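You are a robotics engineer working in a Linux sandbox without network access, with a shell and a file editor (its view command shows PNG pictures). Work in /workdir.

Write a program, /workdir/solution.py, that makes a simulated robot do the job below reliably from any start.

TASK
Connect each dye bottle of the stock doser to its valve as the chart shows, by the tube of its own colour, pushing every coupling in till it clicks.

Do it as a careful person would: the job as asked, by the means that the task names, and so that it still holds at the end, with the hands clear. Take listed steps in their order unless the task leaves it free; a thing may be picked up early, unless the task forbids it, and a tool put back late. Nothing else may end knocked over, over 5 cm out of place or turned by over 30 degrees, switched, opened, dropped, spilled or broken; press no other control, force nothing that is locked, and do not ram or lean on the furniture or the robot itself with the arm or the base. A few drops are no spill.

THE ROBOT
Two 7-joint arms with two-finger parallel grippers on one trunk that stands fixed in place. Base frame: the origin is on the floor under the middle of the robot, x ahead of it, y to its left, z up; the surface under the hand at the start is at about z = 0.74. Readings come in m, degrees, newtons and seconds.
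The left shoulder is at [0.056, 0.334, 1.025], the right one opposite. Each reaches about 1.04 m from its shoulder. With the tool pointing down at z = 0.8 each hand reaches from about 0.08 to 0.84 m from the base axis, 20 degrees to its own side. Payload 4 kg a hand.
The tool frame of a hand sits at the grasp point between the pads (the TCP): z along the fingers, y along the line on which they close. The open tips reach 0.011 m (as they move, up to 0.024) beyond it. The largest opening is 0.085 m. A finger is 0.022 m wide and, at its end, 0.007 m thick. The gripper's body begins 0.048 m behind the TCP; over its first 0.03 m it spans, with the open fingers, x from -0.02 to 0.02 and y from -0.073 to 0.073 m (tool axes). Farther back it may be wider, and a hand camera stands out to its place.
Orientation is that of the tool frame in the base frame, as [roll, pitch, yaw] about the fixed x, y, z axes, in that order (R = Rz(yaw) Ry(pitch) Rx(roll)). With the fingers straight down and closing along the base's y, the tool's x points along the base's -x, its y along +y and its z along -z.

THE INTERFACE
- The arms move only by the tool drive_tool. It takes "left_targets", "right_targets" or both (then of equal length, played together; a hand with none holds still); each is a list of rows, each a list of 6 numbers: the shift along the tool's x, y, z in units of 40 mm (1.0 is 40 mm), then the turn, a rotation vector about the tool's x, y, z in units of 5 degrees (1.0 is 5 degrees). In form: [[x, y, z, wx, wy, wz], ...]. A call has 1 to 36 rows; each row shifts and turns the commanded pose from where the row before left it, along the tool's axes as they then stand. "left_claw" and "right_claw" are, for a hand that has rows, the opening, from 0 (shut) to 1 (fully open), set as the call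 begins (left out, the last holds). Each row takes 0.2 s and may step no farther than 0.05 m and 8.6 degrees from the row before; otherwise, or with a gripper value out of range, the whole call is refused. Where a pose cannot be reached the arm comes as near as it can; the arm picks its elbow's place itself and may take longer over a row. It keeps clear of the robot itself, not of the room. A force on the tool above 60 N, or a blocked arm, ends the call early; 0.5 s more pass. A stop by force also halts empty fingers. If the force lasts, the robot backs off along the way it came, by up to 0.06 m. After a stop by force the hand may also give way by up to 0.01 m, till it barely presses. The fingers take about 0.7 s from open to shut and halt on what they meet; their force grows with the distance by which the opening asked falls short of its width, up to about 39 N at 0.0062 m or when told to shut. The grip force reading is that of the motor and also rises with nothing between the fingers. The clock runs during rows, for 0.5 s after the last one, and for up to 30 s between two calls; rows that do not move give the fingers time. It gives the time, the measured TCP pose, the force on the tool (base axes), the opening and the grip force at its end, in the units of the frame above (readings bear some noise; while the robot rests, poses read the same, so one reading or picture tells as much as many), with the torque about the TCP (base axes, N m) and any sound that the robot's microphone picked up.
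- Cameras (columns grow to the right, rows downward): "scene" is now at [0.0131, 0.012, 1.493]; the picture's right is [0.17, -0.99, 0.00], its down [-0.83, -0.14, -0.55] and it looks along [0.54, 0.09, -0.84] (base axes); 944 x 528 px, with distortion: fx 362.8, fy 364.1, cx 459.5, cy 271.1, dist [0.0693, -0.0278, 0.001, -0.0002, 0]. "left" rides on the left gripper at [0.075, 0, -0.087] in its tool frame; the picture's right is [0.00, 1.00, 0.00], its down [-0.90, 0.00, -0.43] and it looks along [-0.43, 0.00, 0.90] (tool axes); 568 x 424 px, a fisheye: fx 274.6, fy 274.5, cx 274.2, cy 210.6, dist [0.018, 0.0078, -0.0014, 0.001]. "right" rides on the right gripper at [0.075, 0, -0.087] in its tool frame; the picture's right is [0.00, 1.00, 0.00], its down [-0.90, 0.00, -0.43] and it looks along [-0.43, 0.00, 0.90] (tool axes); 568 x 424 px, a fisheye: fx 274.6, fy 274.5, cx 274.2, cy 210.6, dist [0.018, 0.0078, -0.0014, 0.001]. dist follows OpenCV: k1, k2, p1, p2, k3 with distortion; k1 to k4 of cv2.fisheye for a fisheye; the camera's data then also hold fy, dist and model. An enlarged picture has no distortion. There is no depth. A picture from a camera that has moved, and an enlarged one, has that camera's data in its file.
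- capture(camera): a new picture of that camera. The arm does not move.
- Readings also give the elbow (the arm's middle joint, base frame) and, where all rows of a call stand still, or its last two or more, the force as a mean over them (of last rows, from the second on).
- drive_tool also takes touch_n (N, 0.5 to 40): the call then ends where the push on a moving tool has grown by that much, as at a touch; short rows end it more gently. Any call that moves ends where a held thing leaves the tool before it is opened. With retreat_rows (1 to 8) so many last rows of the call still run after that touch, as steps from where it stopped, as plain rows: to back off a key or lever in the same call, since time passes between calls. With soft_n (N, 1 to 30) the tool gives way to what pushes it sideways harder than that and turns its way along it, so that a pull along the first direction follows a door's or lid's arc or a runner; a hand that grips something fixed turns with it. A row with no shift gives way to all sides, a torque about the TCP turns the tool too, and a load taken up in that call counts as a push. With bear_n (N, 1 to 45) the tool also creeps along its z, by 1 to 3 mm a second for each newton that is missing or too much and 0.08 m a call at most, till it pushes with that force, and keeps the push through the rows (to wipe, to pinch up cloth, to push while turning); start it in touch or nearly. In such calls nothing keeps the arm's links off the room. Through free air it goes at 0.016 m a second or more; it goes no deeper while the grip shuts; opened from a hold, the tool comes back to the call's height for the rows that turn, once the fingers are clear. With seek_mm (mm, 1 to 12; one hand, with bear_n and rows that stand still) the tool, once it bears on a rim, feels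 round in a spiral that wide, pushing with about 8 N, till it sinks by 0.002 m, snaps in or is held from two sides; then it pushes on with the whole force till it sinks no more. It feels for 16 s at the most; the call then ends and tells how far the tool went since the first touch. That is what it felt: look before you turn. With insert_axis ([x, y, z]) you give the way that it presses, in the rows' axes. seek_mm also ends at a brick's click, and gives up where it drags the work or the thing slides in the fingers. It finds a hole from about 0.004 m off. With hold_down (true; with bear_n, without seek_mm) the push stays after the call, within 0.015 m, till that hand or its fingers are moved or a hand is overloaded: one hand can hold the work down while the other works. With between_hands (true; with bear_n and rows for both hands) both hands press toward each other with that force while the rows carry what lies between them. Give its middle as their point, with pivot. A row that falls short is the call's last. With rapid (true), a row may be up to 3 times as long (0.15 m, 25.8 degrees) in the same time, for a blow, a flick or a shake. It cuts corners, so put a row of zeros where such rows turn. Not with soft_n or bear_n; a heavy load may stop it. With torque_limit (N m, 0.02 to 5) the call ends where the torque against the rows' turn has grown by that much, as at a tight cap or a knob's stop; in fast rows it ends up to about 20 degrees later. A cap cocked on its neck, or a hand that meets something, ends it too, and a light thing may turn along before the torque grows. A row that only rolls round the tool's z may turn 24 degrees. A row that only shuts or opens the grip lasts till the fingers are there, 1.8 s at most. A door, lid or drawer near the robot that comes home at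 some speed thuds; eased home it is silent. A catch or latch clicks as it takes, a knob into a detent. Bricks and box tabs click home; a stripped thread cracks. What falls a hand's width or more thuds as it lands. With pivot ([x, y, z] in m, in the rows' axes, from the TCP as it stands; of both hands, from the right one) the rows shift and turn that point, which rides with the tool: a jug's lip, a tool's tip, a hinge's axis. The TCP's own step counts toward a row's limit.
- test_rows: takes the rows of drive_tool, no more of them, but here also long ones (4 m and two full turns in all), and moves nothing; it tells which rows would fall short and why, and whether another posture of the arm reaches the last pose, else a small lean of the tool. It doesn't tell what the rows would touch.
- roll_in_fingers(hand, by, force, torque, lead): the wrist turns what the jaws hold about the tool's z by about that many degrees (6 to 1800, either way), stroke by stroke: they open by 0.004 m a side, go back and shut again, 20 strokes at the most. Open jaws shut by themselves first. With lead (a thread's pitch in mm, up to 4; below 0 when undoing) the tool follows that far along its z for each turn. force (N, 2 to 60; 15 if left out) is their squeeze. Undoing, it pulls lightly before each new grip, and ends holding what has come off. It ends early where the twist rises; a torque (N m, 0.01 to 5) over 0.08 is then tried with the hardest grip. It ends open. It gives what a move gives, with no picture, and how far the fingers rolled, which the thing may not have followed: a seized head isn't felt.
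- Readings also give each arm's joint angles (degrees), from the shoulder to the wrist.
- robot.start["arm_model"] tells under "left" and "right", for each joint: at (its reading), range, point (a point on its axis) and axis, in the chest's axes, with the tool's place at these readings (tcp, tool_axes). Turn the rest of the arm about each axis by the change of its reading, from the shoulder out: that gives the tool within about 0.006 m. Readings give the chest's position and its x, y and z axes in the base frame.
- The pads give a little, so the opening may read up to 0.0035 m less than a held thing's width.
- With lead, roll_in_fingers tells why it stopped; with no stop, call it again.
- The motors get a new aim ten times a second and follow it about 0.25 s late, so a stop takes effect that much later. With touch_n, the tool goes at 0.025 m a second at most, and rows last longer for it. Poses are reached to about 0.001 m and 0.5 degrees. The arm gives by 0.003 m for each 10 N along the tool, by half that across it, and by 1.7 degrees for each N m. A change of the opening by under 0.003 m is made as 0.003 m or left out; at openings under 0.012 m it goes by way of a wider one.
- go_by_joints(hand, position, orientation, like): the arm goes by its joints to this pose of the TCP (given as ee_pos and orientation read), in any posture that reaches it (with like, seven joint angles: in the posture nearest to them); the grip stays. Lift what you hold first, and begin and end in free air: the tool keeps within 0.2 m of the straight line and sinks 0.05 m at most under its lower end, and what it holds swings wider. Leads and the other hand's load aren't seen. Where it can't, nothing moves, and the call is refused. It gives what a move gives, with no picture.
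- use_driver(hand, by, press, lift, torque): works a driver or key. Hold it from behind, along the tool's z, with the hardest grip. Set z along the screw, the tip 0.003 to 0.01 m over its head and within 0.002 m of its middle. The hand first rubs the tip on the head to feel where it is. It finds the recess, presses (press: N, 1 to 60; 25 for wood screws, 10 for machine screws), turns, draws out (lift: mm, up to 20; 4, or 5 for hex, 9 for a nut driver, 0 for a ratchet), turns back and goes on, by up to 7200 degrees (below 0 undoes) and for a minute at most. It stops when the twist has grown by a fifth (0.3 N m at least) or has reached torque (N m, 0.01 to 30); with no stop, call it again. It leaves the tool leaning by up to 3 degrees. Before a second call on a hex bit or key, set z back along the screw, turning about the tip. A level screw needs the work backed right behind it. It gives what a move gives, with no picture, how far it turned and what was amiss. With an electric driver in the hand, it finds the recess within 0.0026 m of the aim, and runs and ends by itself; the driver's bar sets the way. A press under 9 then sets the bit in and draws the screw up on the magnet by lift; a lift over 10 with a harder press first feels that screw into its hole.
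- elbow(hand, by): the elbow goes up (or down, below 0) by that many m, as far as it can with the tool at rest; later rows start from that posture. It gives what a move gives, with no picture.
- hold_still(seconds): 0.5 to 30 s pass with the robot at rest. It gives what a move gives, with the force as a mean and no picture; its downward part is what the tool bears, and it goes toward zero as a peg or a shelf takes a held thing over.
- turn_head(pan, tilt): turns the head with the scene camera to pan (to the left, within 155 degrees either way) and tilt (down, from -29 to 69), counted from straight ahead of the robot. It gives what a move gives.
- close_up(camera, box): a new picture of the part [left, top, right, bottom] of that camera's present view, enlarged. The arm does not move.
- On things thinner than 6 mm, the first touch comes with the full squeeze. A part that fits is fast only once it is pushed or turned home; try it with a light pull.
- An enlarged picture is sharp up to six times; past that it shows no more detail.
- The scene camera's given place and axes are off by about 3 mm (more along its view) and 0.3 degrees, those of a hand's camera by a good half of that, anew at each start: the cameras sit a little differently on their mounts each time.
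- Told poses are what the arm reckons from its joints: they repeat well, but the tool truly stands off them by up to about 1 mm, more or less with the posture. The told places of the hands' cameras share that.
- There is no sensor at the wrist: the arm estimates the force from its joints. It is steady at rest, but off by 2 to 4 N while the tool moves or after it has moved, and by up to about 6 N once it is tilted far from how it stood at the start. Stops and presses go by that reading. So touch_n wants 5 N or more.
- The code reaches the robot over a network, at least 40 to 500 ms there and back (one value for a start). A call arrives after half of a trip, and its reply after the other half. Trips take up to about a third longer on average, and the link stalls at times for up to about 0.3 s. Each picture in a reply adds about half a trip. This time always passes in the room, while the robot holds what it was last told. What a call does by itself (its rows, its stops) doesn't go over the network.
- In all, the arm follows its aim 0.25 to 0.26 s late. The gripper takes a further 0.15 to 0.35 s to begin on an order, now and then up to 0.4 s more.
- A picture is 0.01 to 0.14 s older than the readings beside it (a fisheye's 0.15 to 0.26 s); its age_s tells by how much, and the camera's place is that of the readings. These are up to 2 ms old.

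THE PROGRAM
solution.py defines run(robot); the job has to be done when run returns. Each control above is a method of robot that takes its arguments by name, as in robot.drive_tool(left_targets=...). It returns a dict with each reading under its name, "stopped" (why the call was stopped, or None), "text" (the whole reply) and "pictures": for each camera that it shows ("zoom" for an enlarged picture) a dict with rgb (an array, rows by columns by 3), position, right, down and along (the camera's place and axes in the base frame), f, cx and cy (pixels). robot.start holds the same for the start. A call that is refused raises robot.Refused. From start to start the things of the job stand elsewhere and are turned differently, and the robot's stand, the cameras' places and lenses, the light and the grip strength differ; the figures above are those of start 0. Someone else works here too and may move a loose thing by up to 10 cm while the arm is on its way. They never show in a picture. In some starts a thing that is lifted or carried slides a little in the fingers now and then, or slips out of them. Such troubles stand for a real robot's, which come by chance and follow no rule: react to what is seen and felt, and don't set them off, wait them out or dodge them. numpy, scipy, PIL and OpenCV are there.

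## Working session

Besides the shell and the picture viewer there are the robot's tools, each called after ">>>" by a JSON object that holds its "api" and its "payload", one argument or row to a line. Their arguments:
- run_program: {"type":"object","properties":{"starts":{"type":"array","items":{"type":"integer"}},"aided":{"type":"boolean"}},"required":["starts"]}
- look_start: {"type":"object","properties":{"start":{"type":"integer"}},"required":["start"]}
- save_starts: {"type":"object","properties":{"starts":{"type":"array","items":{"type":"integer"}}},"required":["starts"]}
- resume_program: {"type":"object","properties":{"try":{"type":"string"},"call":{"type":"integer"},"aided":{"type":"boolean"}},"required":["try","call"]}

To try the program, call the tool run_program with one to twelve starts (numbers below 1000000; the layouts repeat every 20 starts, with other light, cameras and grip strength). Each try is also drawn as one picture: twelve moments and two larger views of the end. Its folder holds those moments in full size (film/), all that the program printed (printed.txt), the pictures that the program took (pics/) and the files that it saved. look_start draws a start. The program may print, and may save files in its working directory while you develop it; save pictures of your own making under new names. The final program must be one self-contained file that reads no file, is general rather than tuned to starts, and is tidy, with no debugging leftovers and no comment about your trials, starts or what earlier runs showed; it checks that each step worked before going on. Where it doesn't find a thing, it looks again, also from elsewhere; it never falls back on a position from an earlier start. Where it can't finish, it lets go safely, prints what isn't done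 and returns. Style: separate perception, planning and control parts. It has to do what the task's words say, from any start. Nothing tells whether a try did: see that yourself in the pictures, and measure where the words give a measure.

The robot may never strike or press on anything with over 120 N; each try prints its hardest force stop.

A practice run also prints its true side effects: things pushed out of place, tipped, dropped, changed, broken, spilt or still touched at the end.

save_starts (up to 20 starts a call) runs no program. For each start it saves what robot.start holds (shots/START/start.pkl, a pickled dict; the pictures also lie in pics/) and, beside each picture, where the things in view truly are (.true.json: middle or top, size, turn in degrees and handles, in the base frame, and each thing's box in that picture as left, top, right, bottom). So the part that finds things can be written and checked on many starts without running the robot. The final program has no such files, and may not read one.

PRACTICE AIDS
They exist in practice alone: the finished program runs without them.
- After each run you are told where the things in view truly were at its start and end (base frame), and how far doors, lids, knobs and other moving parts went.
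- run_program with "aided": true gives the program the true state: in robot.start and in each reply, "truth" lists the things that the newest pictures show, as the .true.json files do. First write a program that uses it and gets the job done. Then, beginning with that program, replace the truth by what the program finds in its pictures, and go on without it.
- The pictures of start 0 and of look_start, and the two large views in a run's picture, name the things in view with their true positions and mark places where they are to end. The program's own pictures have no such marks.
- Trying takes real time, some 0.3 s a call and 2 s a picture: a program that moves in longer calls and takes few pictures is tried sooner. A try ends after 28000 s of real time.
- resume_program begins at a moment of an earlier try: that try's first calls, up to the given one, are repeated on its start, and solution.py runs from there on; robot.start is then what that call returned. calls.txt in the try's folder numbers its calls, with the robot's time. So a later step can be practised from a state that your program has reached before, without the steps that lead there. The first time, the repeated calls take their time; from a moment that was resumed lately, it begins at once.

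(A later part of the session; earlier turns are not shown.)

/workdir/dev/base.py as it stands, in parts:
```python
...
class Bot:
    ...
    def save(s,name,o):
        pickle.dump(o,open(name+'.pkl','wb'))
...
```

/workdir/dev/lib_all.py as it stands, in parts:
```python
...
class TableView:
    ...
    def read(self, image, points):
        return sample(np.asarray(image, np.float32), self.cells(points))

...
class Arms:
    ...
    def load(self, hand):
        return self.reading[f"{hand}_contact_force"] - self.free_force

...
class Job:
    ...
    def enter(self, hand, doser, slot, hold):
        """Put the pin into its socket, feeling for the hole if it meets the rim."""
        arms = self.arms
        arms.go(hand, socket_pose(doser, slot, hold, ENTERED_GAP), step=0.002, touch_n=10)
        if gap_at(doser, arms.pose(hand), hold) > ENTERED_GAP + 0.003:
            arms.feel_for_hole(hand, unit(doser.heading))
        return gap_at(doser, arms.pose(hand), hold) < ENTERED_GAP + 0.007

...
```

```bash
cd /workdir && cat dev/t_drift.py; for r in 018 020 021; do echo == $r; python dev/t_drift.py "${r}_*" red; done
```

```text
# how the loose couplings move from survey to survey, by the step between them
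import re,glob,sys,numpy as np
for d in sorted(glob.glob('/workdir/runs/'+sys.argv[1])):
    prev=None; step=None; D=None
    for l in open(d+'/notes.txt'):
        m=re.search(r'measure_doser.*D\(([-\d.]+),([-\d.]+),([-\d.]+)\)',l)
        if m: D=list(map(float,m.groups())); h=np.radians(D[2]); L=np.array([-np.sin(h),np.cos(h)]); O=-np.array([np.cos(h),np.sin(h)])
        m=re.search(r' do\[<(\w+) (\w+)\(([-\d.]+),([-\d.]+).*?\) (\S+)>',l)
        if m: step=m.groups()
        if ' survey[' in l:
            cur=[(c,np.array([float(x),float(y)]),float(hh)) for c,x,y,hh in re.findall(r'(\w+)\(([-\d.]+),([-\d.]+),[\d.]+,([-\d]+),',l)]
            if prev and step and step[0]=='plug' and step[1]==sys.argv[2]:
                a=[p for p in prev if p[0]==step[1]]; b=[p for p in cur if p[0]==step[1]]
                if len(a)==2 and len(b)<=1:
                    o=max(a,key=lambda p:np.linalg.norm(p[1]-[float(step[2]),float(step[3])])); t=min(a,key=lambda p:np.linalg.norm(p[1]-[float(step[2]),float(step[3])]))
                    f=lambda p:f'l{(p[1]-D[:2])@L:.3f} o{(p[1]-D[:2])@O:.3f} h{p[2]-D[2]:.0f}'
                    print(d[-11:],step[4],'taken',f(t),'| free',f(o),'->',(f(b[0])+f'  dl {(b[0][1]-o[1])@L:+.3f} do {(b[0][1]-o[1])@O:+.3f}') if b else 'LOST')
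            prev=cur
== 018
/018_start1 -0.1615 taken l0.063 o0.126 h120 | free l0.171 o0.208 h86 -> l0.114 o0.156 h103  dl -0.057 do -0.052
018_start10 -0.1615 taken l-0.019 o0.005 h-50 | free l0.083 o0.223 h111 -> l0.086 o0.222 h122  dl +0.003 do -0.001
018_start11 -0.1615 taken l0.081 o0.163 h75 | free l0.069 o0.270 h110 -> l0.107 o0.274 h110  dl +0.038 do +0.005
018_start13 -0.1615 taken l0.144 o0.272 h99 | free l0.136 o0.300 h103 -> l0.071 o0.285 h93  dl -0.065 do -0.015
018_start15 -0.1615 taken l0.073 o0.136 h53 | free l0.050 o0.097 h66 -> l0.055 o0.104 h63  dl +0.005 do +0.008
018_start17 -0.1615 taken l0.261 o0.225 h85 | free l0.265 o0.258 h86 -> l0.118 o0.154 h92  dl -0.147 do -0.104
018_start18 -0.1615 taken l0.232 o0.217 h73 | free l0.241 o0.249 h73 -> l0.164 o0.251 h94  dl -0.077 do +0.002
018_start19 -0.1615 taken l0.007 o0.226 h132 | free l-0.029 o0.258 h136 -> l-0.049 o0.253 h147  dl -0.020 do -0.004
/018_start3 -0.1615 taken l0.044 o0.206 h39 | free l0.140 o0.305 h63 -> LOST
/018_start4 -0.1615 taken l0.296 o0.168 h83 | free l0.318 o0.226 h80 -> l0.073 o0.099 h58  dl -0.245 do -0.127
/018_start5 -0.1615 taken l0.115 o0.205 h95 | free l0.106 o0.257 h93 -> l0.067 o0.254 h85  dl -0.039 do -0.003
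/018_start7 -0.1615 taken l0.204 o0.229 h108 | free l0.184 o0.287 h110 -> l0.106 o0.243 h133  dl -0.078 do -0.043
== 020
020_start21 0.21 taken l0.052 o0.122 h78 | free l0.031 o0.206 h117 -> l0.208 o0.108 h84  dl +0.177 do -0.097
020_start22 0.21 taken l0.269 o0.128 h74 | free l0.267 o0.174 h96 -> l0.269 o0.166 h102  dl +0.002 do -0.009
020_start23 0.21 taken l0.227 o0.247 h99 | free l0.228 o0.306 h98 -> l0.263 o0.319 h114  dl +0.035 do +0.014
020_start24 0.21 taken l0.291 o0.167 h75 | free l0.300 o0.224 h74 -> l0.322 o0.222 h84  dl +0.022 do -0.002
020_start26 0.21 taken l0.203 o0.242 h86 | free l0.211 o0.289 h91 -> l0.277 o0.311 h113  dl +0.066 do +0.022
020_start28 0.21 taken l0.193 o0.146 h83 | free l0.182 o0.187 h111 -> l0.198 o0.163 h131  dl +0.016 do -0.024
020_start29 0.21 taken l0.119 o0.225 h97 | free l0.143 o0.247 h106 -> l0.169 o0.277 h108  dl +0.026 do +0.031
020_start30 0.21 taken l0.051 o0.240 h113 | free l0.011 o0.243 h147 -> l0.003 o0.248 h160  dl -0.008 do +0.005
020_start32 0.21 taken l0.186 o0.271 h95 | free l0.183 o0.305 h96 -> LOST
020_start35 0.21 taken l0.096 o0.164 h78 | free l0.082 o0.122 h73 -> LOST
020_start36 0.21 taken l0.265 o0.225 h84 | free l0.268 o0.259 h84 -> l0.312 o0.264 h95  dl +0.043 do +0.005
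020_start37 0.21 taken l0.261 o0.229 h86 | free l0.267 o0.262 h86 -> l0.315 o0.263 h94  dl +0.048 do +0.001
== 021
021_start41 0.21 taken l0.229 o0.210 h108 | free l0.214 o0.252 h110 -> l0.232 o0.262 h106  dl +0.018 do +0.010
021_start45 0.21 taken l0.115 o0.204 h92 | free l0.103 o0.260 h93 -> LOST
021_start47 -0.1615 taken l0.036 o0.242 h123 | free l-0.032 o0.296 h150 -> l-0.078 o0.312 h170  dl -0.046 do +0.016
021_start49 0.21 taken l0.137 o0.249 h100 | free l0.089 o0.334 h142 -> l0.086 o0.343 h157  dl -0.003 do +0.009
021_start51 0.21 taken l0.174 o0.311 h89 | free l0.001 o0.080 h50 -> l0.001 o0.079 h48  dl -0.001 do -0.001
021_start52 0.21 taken l0.050 o0.197 h74 | free l0.051 o0.276 h98 -> LOST
021_start53 0.21 taken l0.031 o0.231 h89 | free l0.021 o0.274 h107 -> LOST
021_start54 0.21 taken l0.129 o0.115 h86 | free l0.098 o0.132 h113 -> l0.106 o0.125 h117  dl +0.008 do -0.007
021_start55 -0.1615 taken l-0.035 o0.091 h-7 | free l0.085 o0.136 h53 -> l0.094 o0.130 h55  dl +0.008 do -0.007
021_start58 0.21 taken l0.150 o0.210 h63 | free l0.165 o0.241 h74 -> l0.324 o0.164 h91  dl +0.159 do -0.078
021_start59 -0.1615 taken l-0.149 o0.063 h-80 | free l0.079 o0.242 h81 -> l0.121 o0.221 h75  dl +0.042 do -0.021
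```

```bash
cd /workdir && for c in yellow blue black; do for r in 018 020 021; do echo == $r $c; python dev/t_drift.py "${r}_*" $c | cut -c5-; done; done
```

```text
== 018 yellow
_start1 -0.0655 taken l0.066 o0.155 h-54 | free l-0.007 o0.239 h-78 -> l-0.117 o0.262 h-90  dl -0.110 do +0.023
start10 -0.0655 taken l-0.114 o0.242 h-69 | free l-0.124 o0.274 h-70 -> l-0.185 o0.270 h-78  dl -0.061 do -0.004
start11 -0.0655 taken l-0.087 o0.187 h-73 | free l-0.097 o0.227 h-74 -> l-0.157 o0.231 h-77  dl -0.059 do +0.004
start13 -0.0655 taken l-0.151 o0.180 h-79 | free l-0.152 o0.216 h-79 -> l-0.186 o0.213 h-80  dl -0.034 do -0.003
start15 -0.0655 taken l-0.074 o0.223 h-77 | free l-0.079 o0.264 h-86 -> l-0.150 o0.273 h-92  dl -0.071 do +0.008
start17 -0.0655 taken l0.040 o0.188 h-6 | free l0.107 o0.203 h20 -> l0.131 o0.193 h69  dl +0.024 do -0.010
start18 -0.0655 taken l-0.010 o0.213 h-123 | free l0.006 o0.241 h-121 -> l-0.041 o0.297 h-122  dl -0.047 do +0.056
start19 -0.0655 taken l-0.128 o0.174 h-69 | free l-0.136 o0.219 h-73 -> l-0.175 o0.218 h-77  dl -0.039 do -0.001
_start3 -0.0655 taken l-0.069 o0.182 h-108 | free l-0.049 o0.220 h-104 -> l-0.132 o0.256 h-96  dl -0.084 do +0.036
_start4 -0.0655 taken l0.022 o0.202 h-100 | free l0.027 o0.235 h-98 -> l-0.119 o0.296 h-112  dl -0.146 do +0.061
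_start5 -0.0655 taken l-0.127 o0.142 h-90 | free l-0.126 o0.176 h-91 -> l-0.133 o0.177 h-86  dl -0.007 do +0.001
_start7 -0.0655 taken l-0.115 o0.228 h-98 | free l-0.109 o0.185 h-95 -> l-0.121 o0.191 h-100  dl -0.012 do +0.006
== 020 yellow
start21 0.158 taken l0.100 o0.116 h-22 | free l-0.009 o0.241 h-78 -> l-0.012 o0.240 h-73  dl -0.003 do -0.001
start22 -0.0655 taken l-0.007 o0.187 h-72 | free l-0.009 o0.234 h-71 -> l-0.123 o0.254 h-83  dl -0.114 do +0.020
start23 -0.0655 taken l-0.192 o0.146 h-87 | free l-0.210 o0.192 h-90 -> l-0.227 o0.186 h-68  dl -0.016 do -0.007
start24 -0.0655 taken l0.021 o0.200 h-101 | free l0.025 o0.228 h-98 -> l-0.094 o0.277 h-104  dl -0.119 do +0.049
start26 -0.0655 taken l-0.078 o0.206 h-66 | free l-0.091 o0.244 h-72 -> l-0.168 o0.254 h-94  dl -0.077 do +0.011
start28 -0.0655 taken l0.014 o0.179 h-74 | free l0.006 o0.238 h-68 -> l-0.115 o0.260 h-85  dl -0.120 do +0.022
start29 -0.0655 taken l-0.065 o0.223 h-114 | free l-0.044 o0.262 h-126 -> l-0.108 o0.290 h-122  dl -0.064 do +0.028
start30 -0.0655 taken l-0.109 o0.244 h-70 | free l-0.119 o0.276 h-71 -> l-0.181 o0.272 h-81  dl -0.062 do -0.003
start32 -0.0655 taken l-0.111 o0.139 h-83 | free l-0.142 o0.186 h-76 -> l-0.173 o0.180 h-71  dl -0.031 do -0.005
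start35 -0.0655 taken l-0.079 o0.222 h-78 | free l-0.084 o0.262 h-86 -> l-0.154 o0.269 h-90  dl -0.070 do +0.006
start36 -0.0655 taken l-0.033 o0.195 h-86 | free l-0.032 o0.227 h-91 -> l-0.150 o0.250 h-95  dl -0.119 do +0.023
start37 -0.0655 taken l-0.059 o0.040 h8 | free l0.126 o0.197 h66 -> l0.126 o0.197 h66  dl +0.000 do +0.000
== 021 yellow
start40 -0.0655 taken l0.042 o0.160 h73 | free l0.003 o0.180 h81 -> l-0.063 o0.132 h-41  dl -0.066 do -0.048
start41 0.158 taken l0.104 o0.117 h-22 | free l-0.011 o0.240 h-78 -> l-0.015 o0.239 h-72  dl -0.004 do -0.001
start45 -0.0655 taken l-0.129 o0.143 h-91 | free l-0.129 o0.176 h-89 -> l-0.137 o0.175 h-86  dl -0.008 do -0.000
start47 -0.0655 taken l-0.120 o0.184 h-94 | free l-0.115 o0.230 h-87 -> l-0.125 o0.234 h-88  dl -0.011 do +0.004
start49 -0.0655 taken l-0.063 o0.222 h-115 | free l-0.045 o0.262 h-124 -> l-0.110 o0.287 h-124  dl -0.065 do +0.025
start51 -0.0655 taken l-0.098 o0.179 h-72 | free l-0.103 o0.225 h-70 -> l-0.150 o0.234 h-75  dl -0.047 do +0.010
start52 -0.0655 taken l-0.108 o0.141 h-83 | free l-0.139 o0.186 h-77 -> l-0.173 o0.179 h-71  dl -0.033 do -0.006
start53 -0.0655 taken l-0.149 o0.180 h-79 | free l-0.150 o0.217 h-78 -> l-0.189 o0.213 h-81  dl -0.039 do -0.003
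start54 -0.0655 taken l-0.038 o0.232 h-71 | free l-0.048 o0.265 h-71 -> l-0.157 o0.264 h-86  dl -0.109 do -0.001
start55 -0.0655 taken l-0.069 o0.223 h-80 | free l-0.073 o0.264 h-87 -> l-0.142 o0.275 h-93  dl -0.069 do +0.011
start58 -0.0655 taken l-0.001 o0.241 h-120 | free l-0.022 o0.212 h-117 -> l-0.038 o0.211 h-158  dl -0.016 do -0.001
start59 -0.0655 taken l-0.129 o0.175 h-73 | free l-0.134 o0.219 h-74 -> l-0.172 o0.219 h-77  dl -0.038 do -0.000
== 018 blue
_start1 -0.2095 taken l0.251 o0.062 h98 | free l0.259 o0.033 h95 -> l0.259 o0.030 h96  dl +0.001 do -0.003
start10 -0.2095 taken l0.168 o0.202 h99 | free l0.159 o0.230 h95 -> l0.114 o0.193 h107  dl -0.045 do -0.036
start11 -0.2095 taken l0.226 o0.180 h90 | free l0.223 o0.213 h90 -> l0.218 o0.179 h106  dl -0.006 do -0.034
start13 -0.2095 taken l0.051 o0.105 h40 | free l0.151 o0.206 h104 -> l0.145 o0.203 h103  dl -0.006 do -0.003
start15 -0.2095 taken l-0.148 o0.107 h-34 | free l0.136 o0.021 h62 -> l0.131 o0.019 h68  dl -0.004 do -0.002
start17 -0.2095 taken l0.115 o0.090 h49 | free l0.194 o0.183 h73 -> l0.166 o0.171 h76  dl -0.029 do -0.012
start18 -0.2095 taken l0.276 o0.101 h82 | free l0.281 o0.141 h72 -> l0.128 o0.086 h85  dl -0.153 do -0.055
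start19 -0.2095 taken l-0.109 o0.148 h-1 | free l0.093 o0.187 h75 -> l0.095 o0.182 h84  dl +0.002 do -0.005
_start3 -0.2095 taken l0.187 o0.233 h110 | free l-0.112 o0.146 h27 -> l-0.112 o0.110 h173  dl +0.000 do -0.036
_start4 -0.2095 taken l0.272 o0.088 h84 | free l0.282 o0.131 h80 -> l0.121 o0.237 h80  dl -0.161 do +0.105
_start5 -0.2095 taken l0.182 o0.119 h91 | free l0.180 o0.155 h88 -> l0.103 o0.205 h105  dl -0.078 do +0.050
_start7 -0.2095 taken l0.211 o0.151 h94 | free l0.207 o0.184 h96 -> l0.197 o0.201 h106  dl -0.010 do +0.016
== 020 blue
start21 0.106 taken l0.251 o0.062 h97 | free l0.227 o0.114 h125 -> l0.186 o0.151 h150  dl -0.041 do +0.037
start22 0.106 taken l0.280 o0.081 h77 | free l0.285 o0.120 h86 -> l0.210 o0.129 h79  dl -0.076 do +0.009
start23 0.106 taken l0.159 o0.219 h112 | free l0.124 o0.257 h102 -> l0.125 o0.257 h102  dl +0.001 do +0.000
start24 0.106 taken l0.183 o0.110 h92 | free l0.178 o0.146 h96 -> l0.166 o0.120 h72  dl -0.013 do -0.026
start26 0.106 taken l0.208 o0.154 h86 | free l0.209 o0.188 h90 -> l0.227 o0.179 h69  dl +0.018 do -0.009
start28 0.106 taken l0.310 o0.084 h69 | free l0.319 o0.115 h74 -> l0.227 o0.130 h53  dl -0.092 do +0.015
start29 0.106 taken l0.202 o0.116 h78 | free l0.198 o0.152 h85 -> l0.188 o0.162 h85  dl -0.010 do +0.010
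start30 0.106 taken l0.189 o0.199 h99 | free l0.180 o0.234 h91 -> l0.183 o0.233 h96  dl +0.002 do -0.001
start32 0.106 taken l0.191 o0.169 h91 | free l0.182 o0.205 h90 -> l0.189 o0.204 h95  dl +0.007 do -0.001
start35 0.106 taken l0.219 o0.113 h86 | free l0.200 o0.041 h54 -> l0.034 o0.122 h57  dl -0.165 do +0.082
start36 0.106 taken l0.260 o0.114 h81 | free l0.267 o0.148 h81 -> l0.222 o0.163 h68  dl -0.045 do +0.015
start37 0.106 taken l0.259 o0.139 h86 | free l0.260 o0.173 h88 -> l0.226 o0.181 h74  dl -0.035 do +0.008
== 021 blue
start40 0.106 taken l0.183 o0.180 h92 | free l0.170 o0.238 h108 -> l0.172 o0.237 h108  dl +0.002 do -0.001
start41 0.106 taken l0.245 o0.144 h128 | free l0.172 o0.154 h164 -> l0.172 o0.154 h160  dl +0.000 do +0.000
start45 0.106 taken l0.180 o0.130 h90 | free l0.173 o0.185 h91 -> l0.168 o0.189 h91  dl -0.005 do +0.005
start47 0.106 taken l0.208 o0.157 h97 | free l0.202 o0.191 h95 -> l0.198 o0.193 h95  dl -0.003 do +0.002
start49 0.106 taken l0.229 o0.113 h82 | free l0.217 o0.156 h84 -> l0.192 o0.171 h86  dl -0.025 do +0.015
start51 0.106 taken l0.227 o0.178 h90 | free l0.225 o0.212 h92 -> l0.217 o0.207 h92  dl -0.009 do -0.005
start52 0.106 taken l0.193 o0.165 h92 | free l0.182 o0.203 h89 -> l0.188 o0.202 h96  dl +0.006 do -0.001
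start53 0.106 taken l0.157 o0.169 h96 | free l0.148 o0.204 h99 -> l0.153 o0.205 h103  dl +0.005 do +0.001
start54 0.106 taken l0.255 o0.124 h85 | free l0.259 o0.159 h84 -> l0.244 o0.160 h83  dl -0.015 do +0.001
start55 0.106 taken l0.213 o0.107 h62 | free l0.228 o0.151 h88 -> l0.226 o0.151 h92  dl -0.002 do -0.001
start58 0.106 taken l0.276 o0.090 h99 | free l0.286 o0.145 h87 -> l0.278 o0.147 h96  dl -0.008 do +0.001
start59 0.106 taken l0.189 o0.161 h90 | free l0.184 o0.196 h92 -> l0.187 o0.187 h88  dl +0.004 do -0.009
== 018 black
_start1 -0.1135 taken l-0.043 o0.151 h-102 | free l-0.036 o0.182 h-103 -> l-0.166 o0.201 h-95  dl -0.131 do +0.019
start10 -0.1135 taken l-0.033 o0.075 h-34 | free l-0.087 o0.121 h-46 -> l-0.150 o0.084 h-39  dl -0.063 do -0.037
start11 -0.1135 taken l-0.047 o0.126 h-88 | free l-0.049 o0.160 h-88 -> l-0.174 o0.155 h-85  dl -0.125 do -0.005
start13 -0.1135 taken l-0.142 o0.059 h-95 | free l-0.139 o0.093 h-95 -> l-0.165 o0.088 h-71  dl -0.026 do -0.005
start15 -0.1135 taken l-0.054 o0.129 h-93 | free l-0.051 o0.163 h-93 -> l-0.151 o0.211 h-96  dl -0.100 do +0.049
start17 -0.1135 taken l-0.044 o0.099 h-96 | free l-0.038 o0.130 h-92 -> l-0.164 o0.145 h-92  dl -0.127 do +0.014
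start18 -0.1135 taken l-0.027 o0.085 h-96 | free l-0.008 o0.122 h-120 -> l-0.123 o0.276 h-143  dl -0.115 do +0.154
start19 -0.1135 taken l-0.202 o0.112 h-83 | free l-0.182 o0.146 h-74 -> l-0.182 o0.146 h-80  dl +0.000 do +0.000
_start3 -0.1135 taken l-0.020 o0.105 h-79 | free l-0.024 o0.136 h-83 -> l-0.126 o0.122 h-63  dl -0.102 do -0.014
_start4 -0.1135 taken l0.015 o0.107 h-93 | free l0.022 o0.149 h-92 -> l0.016 o0.184 h-91  dl -0.007 do +0.036
_start5 -0.1135 taken l-0.115 o0.071 h-87 | free l-0.117 o0.106 h-85 -> l-0.141 o0.108 h-75  dl -0.024 do +0.002
_start7 -0.1135 taken l-0.092 o0.080 h-42 | free l-0.110 o0.109 h-46 -> l-0.140 o0.092 h-37  dl -0.029 do -0.017
== 020 black
start21 -0.1135 taken l-0.044 o0.152 h-100 | free l-0.038 o0.184 h-103 -> l-0.168 o0.200 h-95  dl -0.130 do +0.016
start22 0.054 taken l-0.006 o0.092 h-84 | free l-0.016 o0.138 h-87 -> l-0.014 o0.140 h-80  dl +0.002 do +0.002
start23 0.054 taken l-0.022 o0.105 h-80 | free l-0.027 o0.136 h-82 -> l-0.026 o0.137 h-80  dl +0.001 do +0.001
start24 0.054 taken l0.015 o0.106 h-92 | free l0.022 o0.148 h-92 -> l0.020 o0.149 h-86  dl -0.002 do +0.001
start26 -0.1135 taken l-0.074 o0.097 h-87 | free l-0.076 o0.131 h-86 -> l-0.168 o0.130 h-83  dl -0.092 do -0.001
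start28 0.054 taken l0.005 o0.122 h-114 | free l0.019 o0.153 h-113 -> l0.017 o0.152 h-105  dl -0.001 do -0.002
start29 -0.1135 taken l-0.048 o0.110 h-90 | free l-0.048 o0.145 h-90 -> l-0.120 o0.154 h-77  dl -0.073 do +0.009
start30 -0.1135 taken l-0.033 o0.075 h-35 | free l-0.085 o0.122 h-47 -> l-0.144 o0.097 h-40  dl -0.059 do -0.025
start32 -0.1135 taken l-0.095 o0.076 h-81 | free l-0.099 o0.110 h-81 -> l-0.167 o0.100 h-74  dl -0.068 do -0.009
start35 -0.1135 taken l-0.055 o0.127 h-93 | free l-0.054 o0.161 h-93 -> l-0.153 o0.200 h-92  dl -0.099 do +0.038
start36 -0.1135 taken l-0.092 o0.103 h-91 | free l-0.077 o0.145 h-81 -> l-0.152 o0.172 h-81  dl -0.075 do +0.027
start37 -0.1135 taken l-0.045 o0.098 h-96 | free l-0.041 o0.132 h-96 -> l-0.164 o0.146 h-91  dl -0.123 do +0.014
== 021 black
start40 -0.1135 taken l-0.081 o0.113 h-84 | free l-0.078 o0.145 h-90 -> l-0.148 o0.134 h-77  dl -0.070 do -0.011
start41 -0.1135 taken l-0.044 o0.152 h-100 | free l-0.038 o0.183 h-103 -> l-0.169 o0.200 h-95  dl -0.131 do +0.017
start45 -0.1135 taken l-0.116 o0.070 h-86 | free l-0.119 o0.105 h-84 -> l-0.145 o0.106 h-73  dl -0.026 do +0.001
start47 -0.1135 taken l-0.126 o0.114 h-57 | free l-0.108 o0.048 h167 -> l-0.104 o0.072 h-19  dl +0.004 do +0.025
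start49 -0.1135 taken l-0.049 o0.110 h-88 | free l-0.048 o0.145 h-90 -> l-0.122 o0.153 h-76  dl -0.074 do +0.008
start51 -0.1135 taken l-0.046 o0.126 h-88 | free l-0.048 o0.159 h-88 -> l-0.175 o0.153 h-84  dl -0.127 do -0.006
start52 -0.1135 taken l-0.093 o0.077 h-82 | free l-0.097 o0.111 h-82 -> l-0.166 o0.104 h-77  dl -0.070 do -0.008
start53 -0.1135 taken l-0.288 o0.112 h-102 | free l-0.266 o0.152 h-101 -> l-0.185 o0.117 h-92  dl +0.081 do -0.035
start54 -0.1135 taken l-0.057 o0.102 h-109 | free l-0.045 o0.134 h-109 -> l-0.160 o0.168 h-95  dl -0.115 do +0.034
start55 -0.1135 taken l-0.050 o0.129 h-94 | free l-0.047 o0.163 h-94 -> l-0.142 o0.209 h-98  dl -0.095 do +0.047
start58 0.054 taken l-0.027 o0.087 h-97 | free l-0.008 o0.122 h-120 -> l0.006 o0.193 h-126  dl +0.013 do +0.071
start59 -0.1135 taken l-0.207 o0.114 h-89 | free l-0.183 o0.151 h-76 -> l-0.185 o0.153 h-85  dl -0.001 do +0.002
```

```bash
cd /workdir && python dev/brief.py '018_start3' | cut -c1-900; cat dev/sv.py dev/sheet.py
```

```text
# usage: sv.py COLS WIDTH RUN:call,call ... ; the last survey picture before each call (after it, with a trailing +)
import sys, glob, json, pickle, cv2, numpy as np
cols,w=map(int,sys.argv[1:3]); ims=[]
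for a in sys.argv[3:]:
    run,idx=a.split(':'); d=f'/workdir/runs/{run.replace(".","_start")}'
    LOG=[x for x in pickle.load(open(d+'/log.pkl','rb'))[1] if isinstance(x[2],dict)]
    files=[f for f in sorted(glob.glob(d+'/pics/*zoom*.png')) if json.load(open(f[:-4]+'.json'))['position'][2]>1.3]
    calls=[i for i,x in enumerate(LOG) if x[0]=='close_up' and x[1]['camera']=='scene']
    for n in idx.split(','):
        k=max(j for j,i in enumerate(calls) if i<int(n)); im=cv2.imread(files[k]); im=im[:int(im.shape[0]*.9),:int(im.shape[1]*.86)]
        h=int(w*.6); s=min(w/im.shape[1],h/im.shape[0]); im=cv2.resize(im,None,fx=s,fy=s,interpolation=cv2.INTER_AREA); c=np.zeros((h,w,3),np.uint8); c[:im.shape[0],:im.shape[1]]=im[:h,:w]
        cv2.putText(c,f'{run}:{n}',(4,h-8),0,.55,(255,0,255),2); ims.append(c)
ims+=[ims[0]*0]*(-len(ims)%cols); cv2.imwrite('/workdir/view/t.png',np.vstack([np.hstack(ims[i:i+cols]) for i in range(0,len(ims),cols)]))
# usage: sheet.py COLS WIDTH RUN:KIND:i,j,k ... ; KIND: survey | hover | hand ; 1-based indices (surveys as in brief.py)
import sys, glob, json, subprocess, cv2, numpy as np
cols,w=map(int,sys.argv[1:3]); ims=[]
for a in sys.argv[3:]:
    run,kind,idx=a.split(':'); fs=[]
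    for f in sorted(glob.glob(f'/workdir/runs/{run.replace(".","_start")}/pics/*.png')):
        c=json.load(open(f[:-4]+'.json')); z=c['position'][2]
        k='survey' if z>1.3 and 'zoom' in f else 'full' if z>1.3 else 'hand' if 'zoom' in f else 'hover'
        if '000_' not in f and kind==k: fs.append(f)
    off=int(next((a[1:] for a in idx.split(',') if a.startswith('+')),1)) if kind=='survey' and not 'r' in idx else 0; idx=','.join(a for a in idx.split(',') if not a.startswith('+')); idx=idx.replace('r','')
    for i in eval('['+idx+']'):
        im=cv2.imread(fs[i-1+off] if i>0 else fs[i])
        if kind=='survey': im=im[:,:int(im.shape[1]*.86)]
        h=int(w*.68); s=min(w/im.shape[1],h/im.shape[0]); im=cv2.resize(im,None,fx=s,fy=s,interpolation=cv2.INTER_AREA); c=np.zeros((h,w,3),np.uint8); c[:im.shape[0],:im.shape[1]]=im[:h,:w]
        cv2.putText(c,f'{run}:{i}',(4,16),0,.55,(255,0,255),2); ims.append(c)
ims+=[ims[0]*0]*(-len(ims)%cols); cv2.imwrite('/workdir/view/t.png',np.vstack([np.hstack(ims[i:i+cols]) for i in range(0,len(ims),cols)]))Traceback (most recent call last):
  File "/workdir/dev/brief.py", line 17, in <module>
    out.append(f'| {n}#{m[1]} {m[2] if m[2]!="plug" else ""}{m[3][:3]}{sl} '+('NONE' if c[0]=='None' else c[0][0]+'%.0f'%float(c[1].split(',')[3])+('' if c[1].endswith(',0.0)') else '~')+('' if c[-1]=='True' or not sl else '(via)')))
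                                                                                                                               ~~~~~~~~~~~~~~~^^^
IndexError: list index out of range
```

```bash
cd /workdir && for s in 3 4 17 18 13 5 7 1; do grep -E " do\[<plug red| survey\[" runs/018_start$s/notes.txt | grep -A1 "plug red.*-0.1615" | cut -c1-110 | head -2 | sed "s/^/$s: /"; done
```

```text
3: #366-385 do[<plug red(0.450,0.210,0.7485,89,0,s1.46) -0.1615> left 89.25 False] -> None 
3: #386-387 survey[] -> None plugged [-0.2095, -0.1135, -0.0655, 0.054, 0.158] red(0.399,0.117,0.7485,58,0,s1.51)
4: #389-409 do[<plug red(0.317,0.196,0.7485,98,0,s1.30) -0.1615> right -261.5 True] -> None 
4: #411-412 survey[] -> None plugged [-0.2095, -0.1135, -0.0655, 0.054, 0.106, 0.158] red(0.296,0.190,0.7485,94,0
17: #293-330 do[<plug red(0.402,0.157,0.7485,87,0,s1.48) -0.1615> right -273 True] -> None 
17: #331-332 survey[] -> None plugged [-0.2095, -0.1615, -0.1135, -0.0655, 0.054, 0.106, 0.158] red(0.479,0.017,0.
18: #316-352 do[<plug red(0.382,0.028,0.7485,87,0,s1.45) -0.1615> right 87 True] -> None 
18: #353-354 survey[] -> None plugged [-0.2095, -0.1615, -0.1135, -0.0655, 0.054, 0.106, 0.158] red(0.365,-0.046,0
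13: #288-327 do[<plug red(0.336,0.118,0.7485,88,0,s1.48) -0.1615> right 87.75 True] -> None 
13: #328-329 survey[] -> None plugged [-0.2095, -0.1615, -0.1135, -0.0655, 0.054, 0.106, 0.158] red(0.309,0.049,0.
5: #264-283 do[<plug red(0.269,0.192,0.7485,94,0,s1.48) -0.1615> left 94.5 True] -> None 
5: #284-285 survey[] -> None plugged [-0.2095, -0.1135, -0.0655, 0.054, 0.106, 0.158] red(0.248,0.188,0.7485,91,0
7: #332-370 do[<plug red(0.309,0.111,0.7485,102,0,s1.48) -0.1615> right 101.5 True] -> None 
7: #371-372 survey[] -> None plugged [-0.2095, -0.1615, -0.1135, -0.0655, 0.054, 0.106, 0.158] red(0.285,0.015,0.
1: #367-387 do[<plug red(0.445,0.061,0.7485,115,0,s1.41) -0.1615> right -244.8 True] -> None 
1: #389-390 survey[] -> None plugged [-0.2095, -0.1135, -0.0655, 0.054, 0.106, 0.158] red(0.333,0.153,0.7485,92,0
```

```bash
cd /workdir && python dev/sv.py 3 620 018.17:293,333 018.18:355 018.13:288,330 018.7:373 && grep -E " do\[<plug red| survey\[" runs/018_start3/notes.txt | tail -7 | cut -c1-220;  grep -E " do\[<plug red| survey\[" runs/018_start4/notes.txt | tail -7 | cut -c1-220
```

```text
#651-652 survey[] -> None plugged [-0.2095, -0.1615, -0.1135, -0.0655, 0.054, 0.158] red(0.338,-0.238,0.7485,-82,0,s0.93)L26 blue(0.401,-0.327,0.7485,-172,0,s0.87)L4
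#653-655 do[<plug red(0.338,-0.238,0.7485,-82,0,s0.93) 0.21> right -81.5 False] TROUBLE the right arm was stopped: stopped in row 2 (right hand): the force on the tool passed its limit at 60 N (the readings are from afte
#657-658 survey[] -> None plugged [-0.2095, -0.1615, -0.1135, -0.0655, 0.054, 0.158] red(0.272,-0.261,0.7485,159,0,s0.92)L7 blue(0.360,-0.376,0.7485,-172,0,s0.98)L5
#659-670 do[<plug red(0.272,-0.261,0.7485,159,0,s0.92) 0.21> left 159.2 True] TROUBLE the red coupling is not where it was seen 
#673-674 survey[] -> None plugged [-0.2095, -0.1615, -0.1135, -0.0655, 0.054, 0.158] red(0.337,-0.325,0.7485,-52,0,s0.91)L20 blue(0.401,-0.427,0.7485,-166,0,s0.98)L5
#689-690 survey[] -> None plugged [-0.2095, -0.1615, -0.1135, -0.0655, 0.054, 0.158] red(0.400,-0.362,0.7485,-172,0,s0.96)L5 blue(0.579,-0.528,0.7485,131,0,s1.07)L104
#706-707 survey[] -> None plugged [-0.2095, -0.1615, -0.1135, -0.0655, 0.054, 0.158] red(0.411,-0.366,0.7485,-173,0,s0.94)L5 blue(0.488,-0.463,0.7485,-171,0,s1.00)L4
#453-463 do[<plug red(0.479,-0.017,0.7485,72,0,s1.29) 0.21> left 71.5 True] TROUBLE there is no room for the fingers at the red tube's end 
#465-466 survey[] -> None plugged [-0.2095, -0.1615, -0.1135, -0.0655, 0.054, 0.106, 0.158] red(0.479,-0.017,0.7485,72,0,s1.29)L51
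#467-478 do[<plug red(0.479,-0.017,0.7485,72,0,s1.29) 0.21> left 71.5 True] TROUBLE there is no room for the fingers at the red tube's end 
#480-481 survey[] -> None plugged [-0.2095, -0.1615, -0.1135, -0.0655, 0.054, 0.106, 0.158] red(0.479,-0.017,0.7485,72,0,s1.30)L51
#503-504 survey[] -> None plugged [-0.2095, -0.1615, -0.1135, -0.0655, 0.054, 0.106, 0.158] red(0.280,0.075,0.7485,100,0,s1.50)L96
#505-542 do[<plug red(0.280,0.075,0.7485,100,0,s1.50) 0.21> left 100 True] -> None 
#543-544 survey[] -> None plugged [-0.2095, -0.1615, -0.1135, -0.0655, 0.054, 0.106, 0.158, 0.21] 
```

View /workdir/view/t.png

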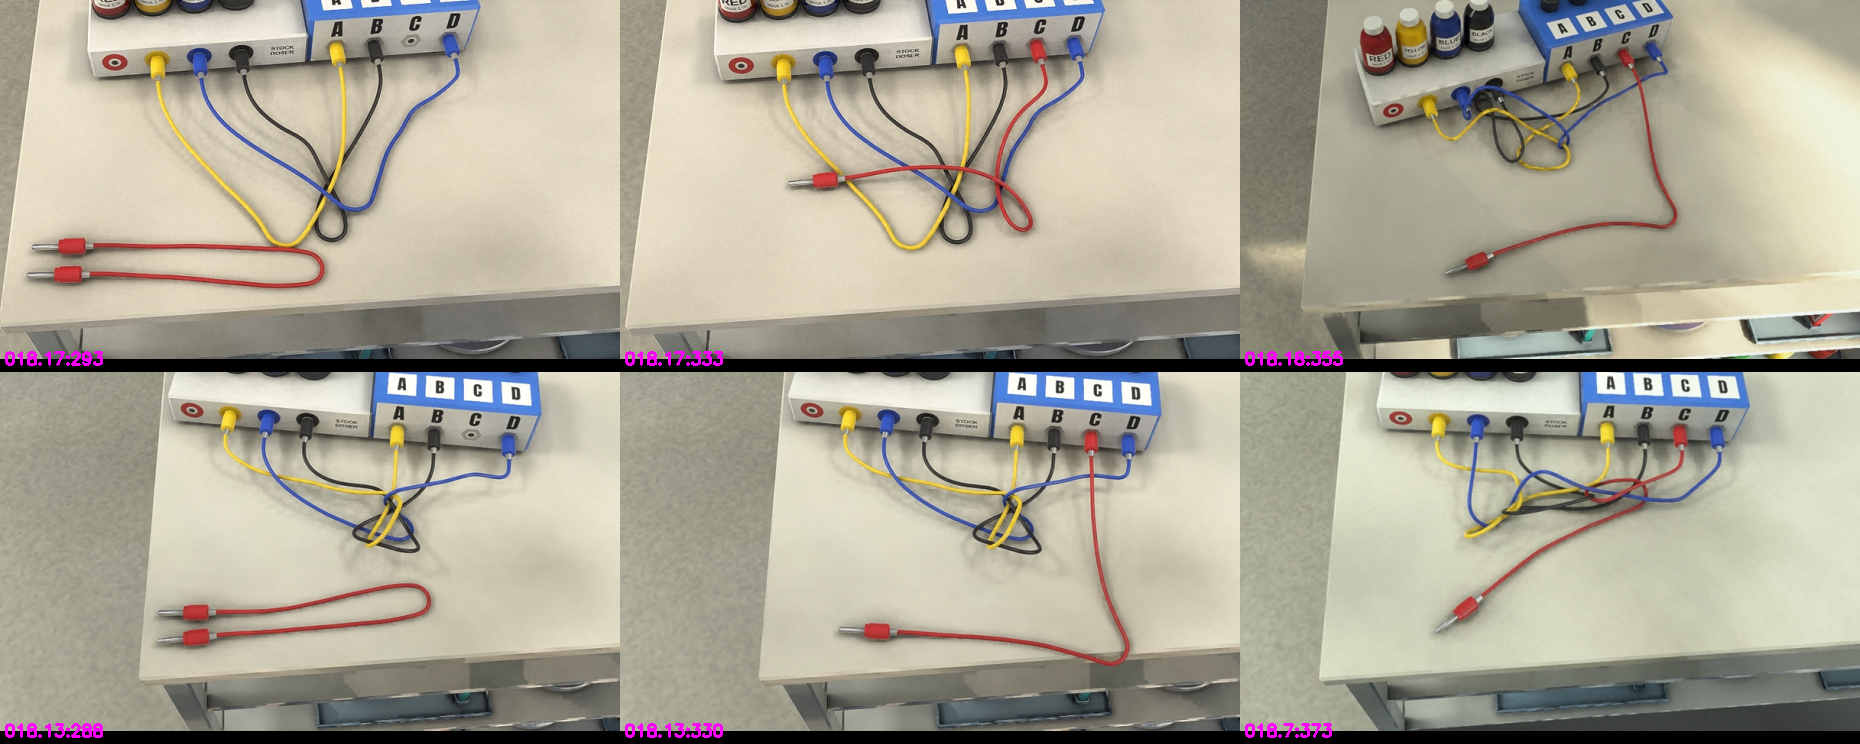

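```bash
cd /workdir && cat > dev/t_herr.py <<'E'
import re,glob,sys,numpy as np
R=[]
for g_ in sys.argv[1:]:
  for d in sorted(glob.glob('/workdir/runs/'+g_)):
    L=open(d+'/notes.txt').read().split('\n')
    for i,l in enumerate(L):
        m=re.search(r'#(\d+).*check_hold\[(\w+) H\(.*?\) (\w+)\].*geo err\((.*?)\) new err\((.*?)\) read \[(.*?)\]',l)
        if not m: continue
        p=lambda s:[float(re.sub('[a-z]','',x)) for x in s.split(',')]
        g=p(m[4]); rd=list(map(float,m[6].split()))
        a,dd=rd[:2]
        if len(rd)==2:
            a=a/0.25 if abs(a)<=0.001 else a+0.003*np.sign(a); dd=dd/.85-450*np.clip(a,-.004,.004)
        R.append((d[-11:],m[1],m[2][0],m[3],g[0],g[2],90-g[3]-g[4],a*1e3,dd))
A=np.array([r[4:] for r in R]); np.save('/tmp/herr.npy',A)
import pickle; pickle.dump(R,open('/tmp/herr.pkl','wb'))
last=None
for r in R:
    if r[0]!=last: print('\n'+r[0],end=': '); last=r[0]
    print('%s%s[a%.0f d%.0f|%.0f %.0f]'%(r[2],r[3][:3],-r[4],r[6],r[7],r[8]),end=' ')
E
python dev/t_herr.py '020_*' '021_*'
```

```text
020_start21: rbla[a1 d0|-1 1] rbla[a2 d0|-2 1] lyel[a-1 d-4|1 -6] ryel[a1 d0|-3 1] lblu[a1 d0|3 0] lred[a1 d-8|0 -7] lred[a0 d-7|4 -9] rblu[a-0 d1|-3 2] 
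020_start22: rbla[a1 d1|-3 2] rbla[a1 d0|-3 1] ryel[a1 d2|-2 3] ryel[a1 d0|-2 1] lblu[a-0 d0|1 -2] rblu[a1 d0|-2 0] lred[a-1 d-1|1 -3] rred[a2 d-3|1 -4] 
020_start23: rbla[a1 d0|0 0] rbla[a2 d1|0 1] ryel[a1 d3|0 3] lyel[a-2 d0|0 -2] lblu[a2 d-1|3 -2] rblu[a0 d0|-1 -1] lred[a1 d0|3 -2] rred[a-0 d0|-2 0] 
020_start24: rbla[a3 d0|-0 0] rbla[a2 d1|-0 1] ryel[a2 d0|0 -2] ryel[a4 d0|0 0] lblu[a-2 d1|-1 -1] rblu[a4 d-1|1 -1] lred[a-0 d0|0 -3] rred[a4 d-1|0 -2] 
020_start26: rbla[a-3 d0|1 -2] rbla[a-1 d-7|6 -11] ryel[a-4 d2|1 0] ryel[a-2 d0|2 -2] lblu[a-1 d-4|3 -8] rblu[a-1 d0|3 -3] lred[a-1 d-2|2 -4] rred[a-2 d0|3 -2] 
020_start28: rbla[a0 d0|-3 1] rbla[a0 d0|-3 1] ryel[a-0 d2|-3 3] ryel[a1 d-2|-3 0] lblu[a-0 d0|-1 2] rblu[a1 d0|-3 0] lred[a0 d2|-1 3] rred[a1 d-2|-4 0] 
020_start29: rbla[a1 d0|0 -1] rbla[a0 d4|1 3] ryel[a-0 d5|1 4] ryel[a0 d-5|2 -5] lblu[a0 d1|-1 2] rblu[a-2 d-2|-2 -3] lred[a1 d-1|-1 1] rred[a-2 d6|-1 4] rred[a1 d-2|3 -12] rred[a1 d1|3 -8] rred[a1 d-1|-0 -1] 
020_start30: rbla[a1 d1|-0 3] rbla[a-0 d5|-1 5] ryel[a2 d0|-0 1] ryel[a1 d0|-0 1] lblu[a0 d-1|-1 -1] rblu[a2 d0|0 0] lred[a1 d-3|-0 -3] rred[a3 d-2|0 0] 
020_start32: rbla[a3 d0|-1 1] rbla[a2 d0|-2 1] ryel[a2 d0|-1 1] lyel[a1 d0|1 -2] lblu[a3 d0|4 -3] rblu[a1 d3|-3 3] lred[a4 d0|4 -3] lred[a1 d-6|2 -9] 
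020_start35: rbla[a2 d-2|-1 -3] rbla[a2 d0|-1 -1] ryel[a2 d1|-1 1] ryel[a2 d-1|1 -1] lblu[a1 d-1|-1 -2] lred[a0 d-3|-2 -3] 
020_start36: rbla[a2 d0|-0 -1] rbla[a4 d0|1 -1] ryel[a3 d0|1 -1] ryel[a3 d0|-1 -1] lblu[a2 d0|0 0] rblu[a2 d0|-1 -1] lred[a2 d-2|0 -1] rred[a1 d0|-3 0] 
020_start37: rbla[a1 d-1|-3 0] rbla[a2 d0|-3 1] ryel[a1 d1|2 -1] ryel[a2 d2|-1 2] lyel[a2 d1|-1 3] lblu[a1 d0|-2 1] rblu[a2 d0|-2 1] lred[a0 d0|-3 1] rred[a2 d-1|-3 1] 
021_start40: rbla[a-1 d0|0 -1] rbla[a-2 d0|0 -2] ryel[a-2 d1|3 14] ryel[a-3 d0|2 13] lblu[a-0 d0|-1 -1] lblu[a-1 d3|-1 1] lyel[a-0 d-7|0 -7] lyel[a-0 d-6|0 7] 
021_start41: rbla[a1 d0|-4 2] rbla[a1 d0|-4 1] lyel[a3 d0|3 -3] ryel[a1 d0|-4 2] lblu[a1 d0|2 -2] rblu[a-0 d3|-4 4] lred[a2 d-1|3 -4] lred[a2 d-4|3 -6] rred[a2 d0|-2 1] 
021_start45: rbla[a2 d-1|0 -2] lbla[a0 d-3|3 -6] lbla[a-1 d0|2 -3] ryel[a3 d0|0 -1] lyel[a1 d0|4 -3] lblu[a-2 d0|1 -3] lblu[a-0 d3|2 1] lred[a-2 d0|2 -3] 
021_start47: rbla[a3 d0|1 -3] rbla[a4 d3|1 1] ryel[a3 d0|1 -2] ryel[a3 d3|2 1] lblu[a-1 d0|1 -1] rblu[a2 d-3|-0 -4] rred[a3 d1|-1 -0] rred[a2 d1|-1 -1] 
021_start49: rbla[a-2 d0|-1 -1] rbla[a-2 d4|-0 2] ryel[a-2 d-1|-3 0] ryel[a-2 d0|-2 0] lblu[a-2 d-3|-3 1] rblu[a-1 d-3|0 -4] lred[a-1 d0|-3 3] rred[a0 d-1|2 -2] 
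021_start51: rbla[a0 d0|1 -3] rbla[a0 d0|2 -3] ryel[a0 d2|2 -1] lyel[a1 d0|1 0] lblu[a0 d-5|1 -5] lblu[a-1 d-1|0 -2] lred[a-1 d0|1 -1] rred[a-0 d1|1 -2] rred[a-0 d-2|-1 -4] 
021_start52: rbla[a2 d-1|0 -0] rbla[a2 d0|0 -0] ryel[a3 d0|0 -1] lyel[a-0 d0|-1 0] lblu[a0 d-2|-1 -1] rblu[a1 d3|0 2] lred[a0 d0|-1 0] 
021_start53: rbla[a1 d0|1 0] rbla[a1 d0|1 -1] ryel[a0 d0|0 -0] ryel[a0 d2|1 1] lblu[a0 d0|2 -3] rblu[a0 d0|-0 -1] lred[a0 d1|2 -2] 
021_start54: rbla[a2 d-1|0 0] rbla[a1 d0|-0 0] ryel[a2 d0|0 1] ryel[a2 d-8|2 -8] lblu[a-1 d0|-3 -0] rblu[a2 d0|0 -0] lred[a0 d2|-2 2] rred[a2 d1|1 0] 
021_start55: rbla[a-1 d0|1 -1] rbla[a-0 d0|2 -1] ryel[a-1 d1|2 0] ryel[a-1 d1|2 0] lblu[a1 d2|-4 5] rblu[a-1 d0|2 -1] rred[a-2 d1|2 -1] rred[a-2 d-1|0 -2] 
021_start58: rbla[a-0 d0|0 -1] rbla[a-1 d1|-0 0] ryel[a-1 d1|0 0] ryel[a-0 d1|0 1] lblu[a4 d0|4 -3] rblu[a-1 d0|0 -1] lred[a3 d1|2 -2] rred[a-1 d-3|-1 -3] 
021_start59: rbla[a1 d0|2 -3] rbla[a1 d2|2 -1] ryel[a1 d0|2 -2] lyel[a2 d0|-2 0] lblu[a1 d2|-1 2] rblu[a2 d2|3 -1] rred[a1 d1|1 -1] lred[a2 d0|-1 -0] 
```

```bash
cd /workdir && cat > dev/t_enter2.py <<'E'
import re,glob,sys,pickle,numpy as np
R=[]
for g_ in sys.argv[1:]:
  for d in sorted(glob.glob('/workdir/runs/'+g_)):
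    try: L=open(d+'/notes.txt').read().split('\n')
    except: continue
    start,log=pickle.load(open(d+'/log.pkl','rb'))
    log=[x for x in log if isinstance(x[2],dict)]
    for i,l in enumerate(L):
        m=re.search(r'#(\d+)-(\d+) enter\[(\w+) D\((.*?)\) (\S+) H\((.*?)\)\]',l)
        if not m: continue
        a,b,h=int(m[1]),int(m[2]),m[3]
        D=list(map(float,m[4].split(',')));u=np.array([np.cos(np.radians(D[2])),np.sin(np.radians(D[2])),0]);v=np.array([-u[1],u[0],0])
        ch=[x for x in L[max(0,i-6):i] if 'check_hold' in x][-1]
        e=re.search(r'geo err\((.*?)\) new err\((.*?)\) read \[(.*?)\]',ch)
        if not e: continue
        p=lambda s:[float(re.sub('[a-z]','',x)) for x in s.split(',')]
        n=p(e[2]); ddip=n[4]-(90-n[3]); tip=n[2]-33*np.sin(np.radians(ddip))
        pk=re.search(r'peak(\d+) gap(\S+) (\w+)',' '.join(L[i+1:i+4]))
        p0=np.array(log[a-1][2][h+'_ee_pos']); f0=np.array(log[a-1][2][h+'_contact_force'])
        # pose at the end of the push
        k=b
        while k<len(log) and 'pivot' in log[k][1]: k+=1
        p1=np.array(log[b-1][2][h+'_ee_pos'])-p0; p2=np.array(log[k-1][2][h+'_ee_pos'])-p0
        R.append((int(d.split('/')[-1][:3]),int(d.split('start')[-1]),a,h=='left',float(m[5]),tip,ddip,n[1],b-a>1,p1@v*1e3,p1[2]*1e3,p2@v*1e3,p2[2]*1e3,float(pk[1]) if pk else np.nan,bool(pk and pk[3]=='click'),float(m[6].split(',')[1]),float(m[6].split(',')[2])))
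A=np.array(R,float); np.save('/tmp/enter.npy',A)
for run in np.unique(A[:,0]):
    B=A[A[:,0]==run]; print(run,len(B),'tip mean %.2f sd %.2f ddip %.2f sd %.2f; dz mean %.2f sd %.2f; dl %.2f sd %.2f'%(np.median(B[:,5]),B[:,5].std(),np.median(B[:,6]),B[:,6].std(),np.median(B[:,10]),B[:,10].std(),np.median(B[:,9]),B[:,9].std()))
    for lo,hi in ((-9,-1.5),(-1.5,-.5),(-.5,.5),(.5,1.2),(1.2,2),(2,9)):
        C=B[(B[:,5]>=lo)&(B[:,5]<hi)]
        if len(C): print('  tip',lo,hi,len(C),'seek %.2f click %.2f dz %.2f peak %.1f'%(C[:,8].mean(),C[:,14].mean(),np.median(C[:,10]),np.nanmean(C[:,13])))
for name,col,edges in (('ddip',6,(-20,-3.5,-1.5,-.5,.5,1.5,3.5,20)),('depth',15,(15,17.5,18.2,19,20,23)),('lean',16,(0,5,8,11,14,30)),('slot',4,(-.3,-.2,-.15,-.1,0,.1,.15,.2,.3))):
    for lo,hi in zip(edges,edges[1:]):
        C=A[(A[:,col]>=lo)&(A[:,col]<hi)]
        if len(C): print(name,lo,hi,len(C),'seek %.2f click %.2f peak %.1f'%(C[:,8].mean(),C[:,14].mean(),np.nanmean(C[:,13])))
E
python dev/t_enter2.py '019_*' '020_*' '021_*'
```

```text
Traceback (most recent call last):
  File "/workdir/dev/t_enter2.py", line 20, in <module>
    p0=np.array(log[a-1][2][h+'_ee_pos']); f0=np.array(log[a-1][2][h+'_contact_force'])
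                ~~~^^^^^
IndexError: list index out of range
```

```bash
cd /workdir && python dev/t_enter2.py '020_*' '021_*'
```

```text
20.0 97 tip mean 0.10 sd 1.23 ddip 0.00 sd 1.58; dz mean 0.30 sd 0.82; dl 0.10 sd 0.67
  tip -9 -1.5 3 seek 0.00 click 0.67 dz -0.30 peak 19.0
  tip -1.5 -0.5 16 seek 0.00 click 1.00 dz -0.45 peak 18.3
  tip -0.5 0.5 46 seek 0.00 click 0.96 dz 0.10 peak 18.4
  tip 0.5 1.2 16 seek 0.12 click 0.94 dz 0.50 peak 19.1
  tip 1.2 2 10 seek 0.40 click 0.60 dz 1.45 peak 24.5
  tip 2 9 6 seek 0.50 click 0.50 dz 1.10 peak 24.6
21.0 96 tip mean 0.39 sd 1.87 ddip -1.00 sd 2.43; dz mean 0.80 sd 1.45; dl -0.00 sd 0.64
  tip -9 -1.5 4 seek 0.25 click 0.75 dz -1.10 peak 21.3
  tip -1.5 -0.5 8 seek 0.00 click 0.88 dz -0.15 peak 17.3
  tip -0.5 0.5 40 seek 0.07 click 0.95 dz 0.50 peak 19.9
  tip 0.5 1.2 25 seek 0.32 click 0.88 dz 0.90 peak 21.4
  tip 1.2 2 12 seek 0.75 click 0.75 dz 1.85 peak 21.2
  tip 2 9 5 seek 1.00 click 0.80 dz 2.70 peak 22.0
ddip -20 -3.5 4 seek 0.25 click 0.00 peak 27.2
ddip -3.5 -1.5 34 seek 0.50 click 0.74 peak 22.7
ddip -1.5 -0.5 53 seek 0.25 click 0.91 peak 20.8
ddip -0.5 0.5 65 seek 0.03 click 0.97 peak 18.4
ddip 0.5 1.5 28 seek 0.04 click 1.00 peak 18.1
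ddip 1.5 3.5 6 seek 0.00 click 0.83 peak 20.4
ddip 3.5 20 3 seek 1.00 click 0.00 peak 29.5
depth 15 17.5 14 seek 0.43 click 0.71 peak 21.8
depth 17.5 18.2 33 seek 0.15 click 0.91 peak 19.4
depth 18.2 19 84 seek 0.13 click 0.88 peak 19.9
depth 19 20 40 seek 0.20 click 0.90 peak 20.4
depth 20 23 22 seek 0.32 click 0.86 peak 19.9
lean 0 5 6 seek 0.50 click 0.17 peak 26.6
lean 5 8 15 seek 0.33 click 0.93 peak 20.6
lean 8 11 45 seek 0.38 click 0.89 peak 20.0
lean 11 14 119 seek 0.08 click 0.92 peak 19.6
lean 14 30 8 seek 0.38 click 0.50 peak 22.7
slot -0.3 -0.2 23 seek 0.13 click 0.87 peak 19.7
slot -0.2 -0.15 22 seek 0.23 click 0.64 peak 20.3
slot -0.15 -0.1 25 seek 0.12 click 0.96 peak 19.7
slot -0.1 0 27 seek 0.22 click 0.85 peak 21.1
slot 0 0.1 24 seek 0.12 click 0.88 peak 20.2
slot 0.1 0.15 24 seek 0.25 click 0.92 peak 20.3
slot 0.15 0.2 24 seek 0.21 click 0.96 peak 19.1
slot 0.2 0.3 24 seek 0.25 click 0.92 peak 20.0
```

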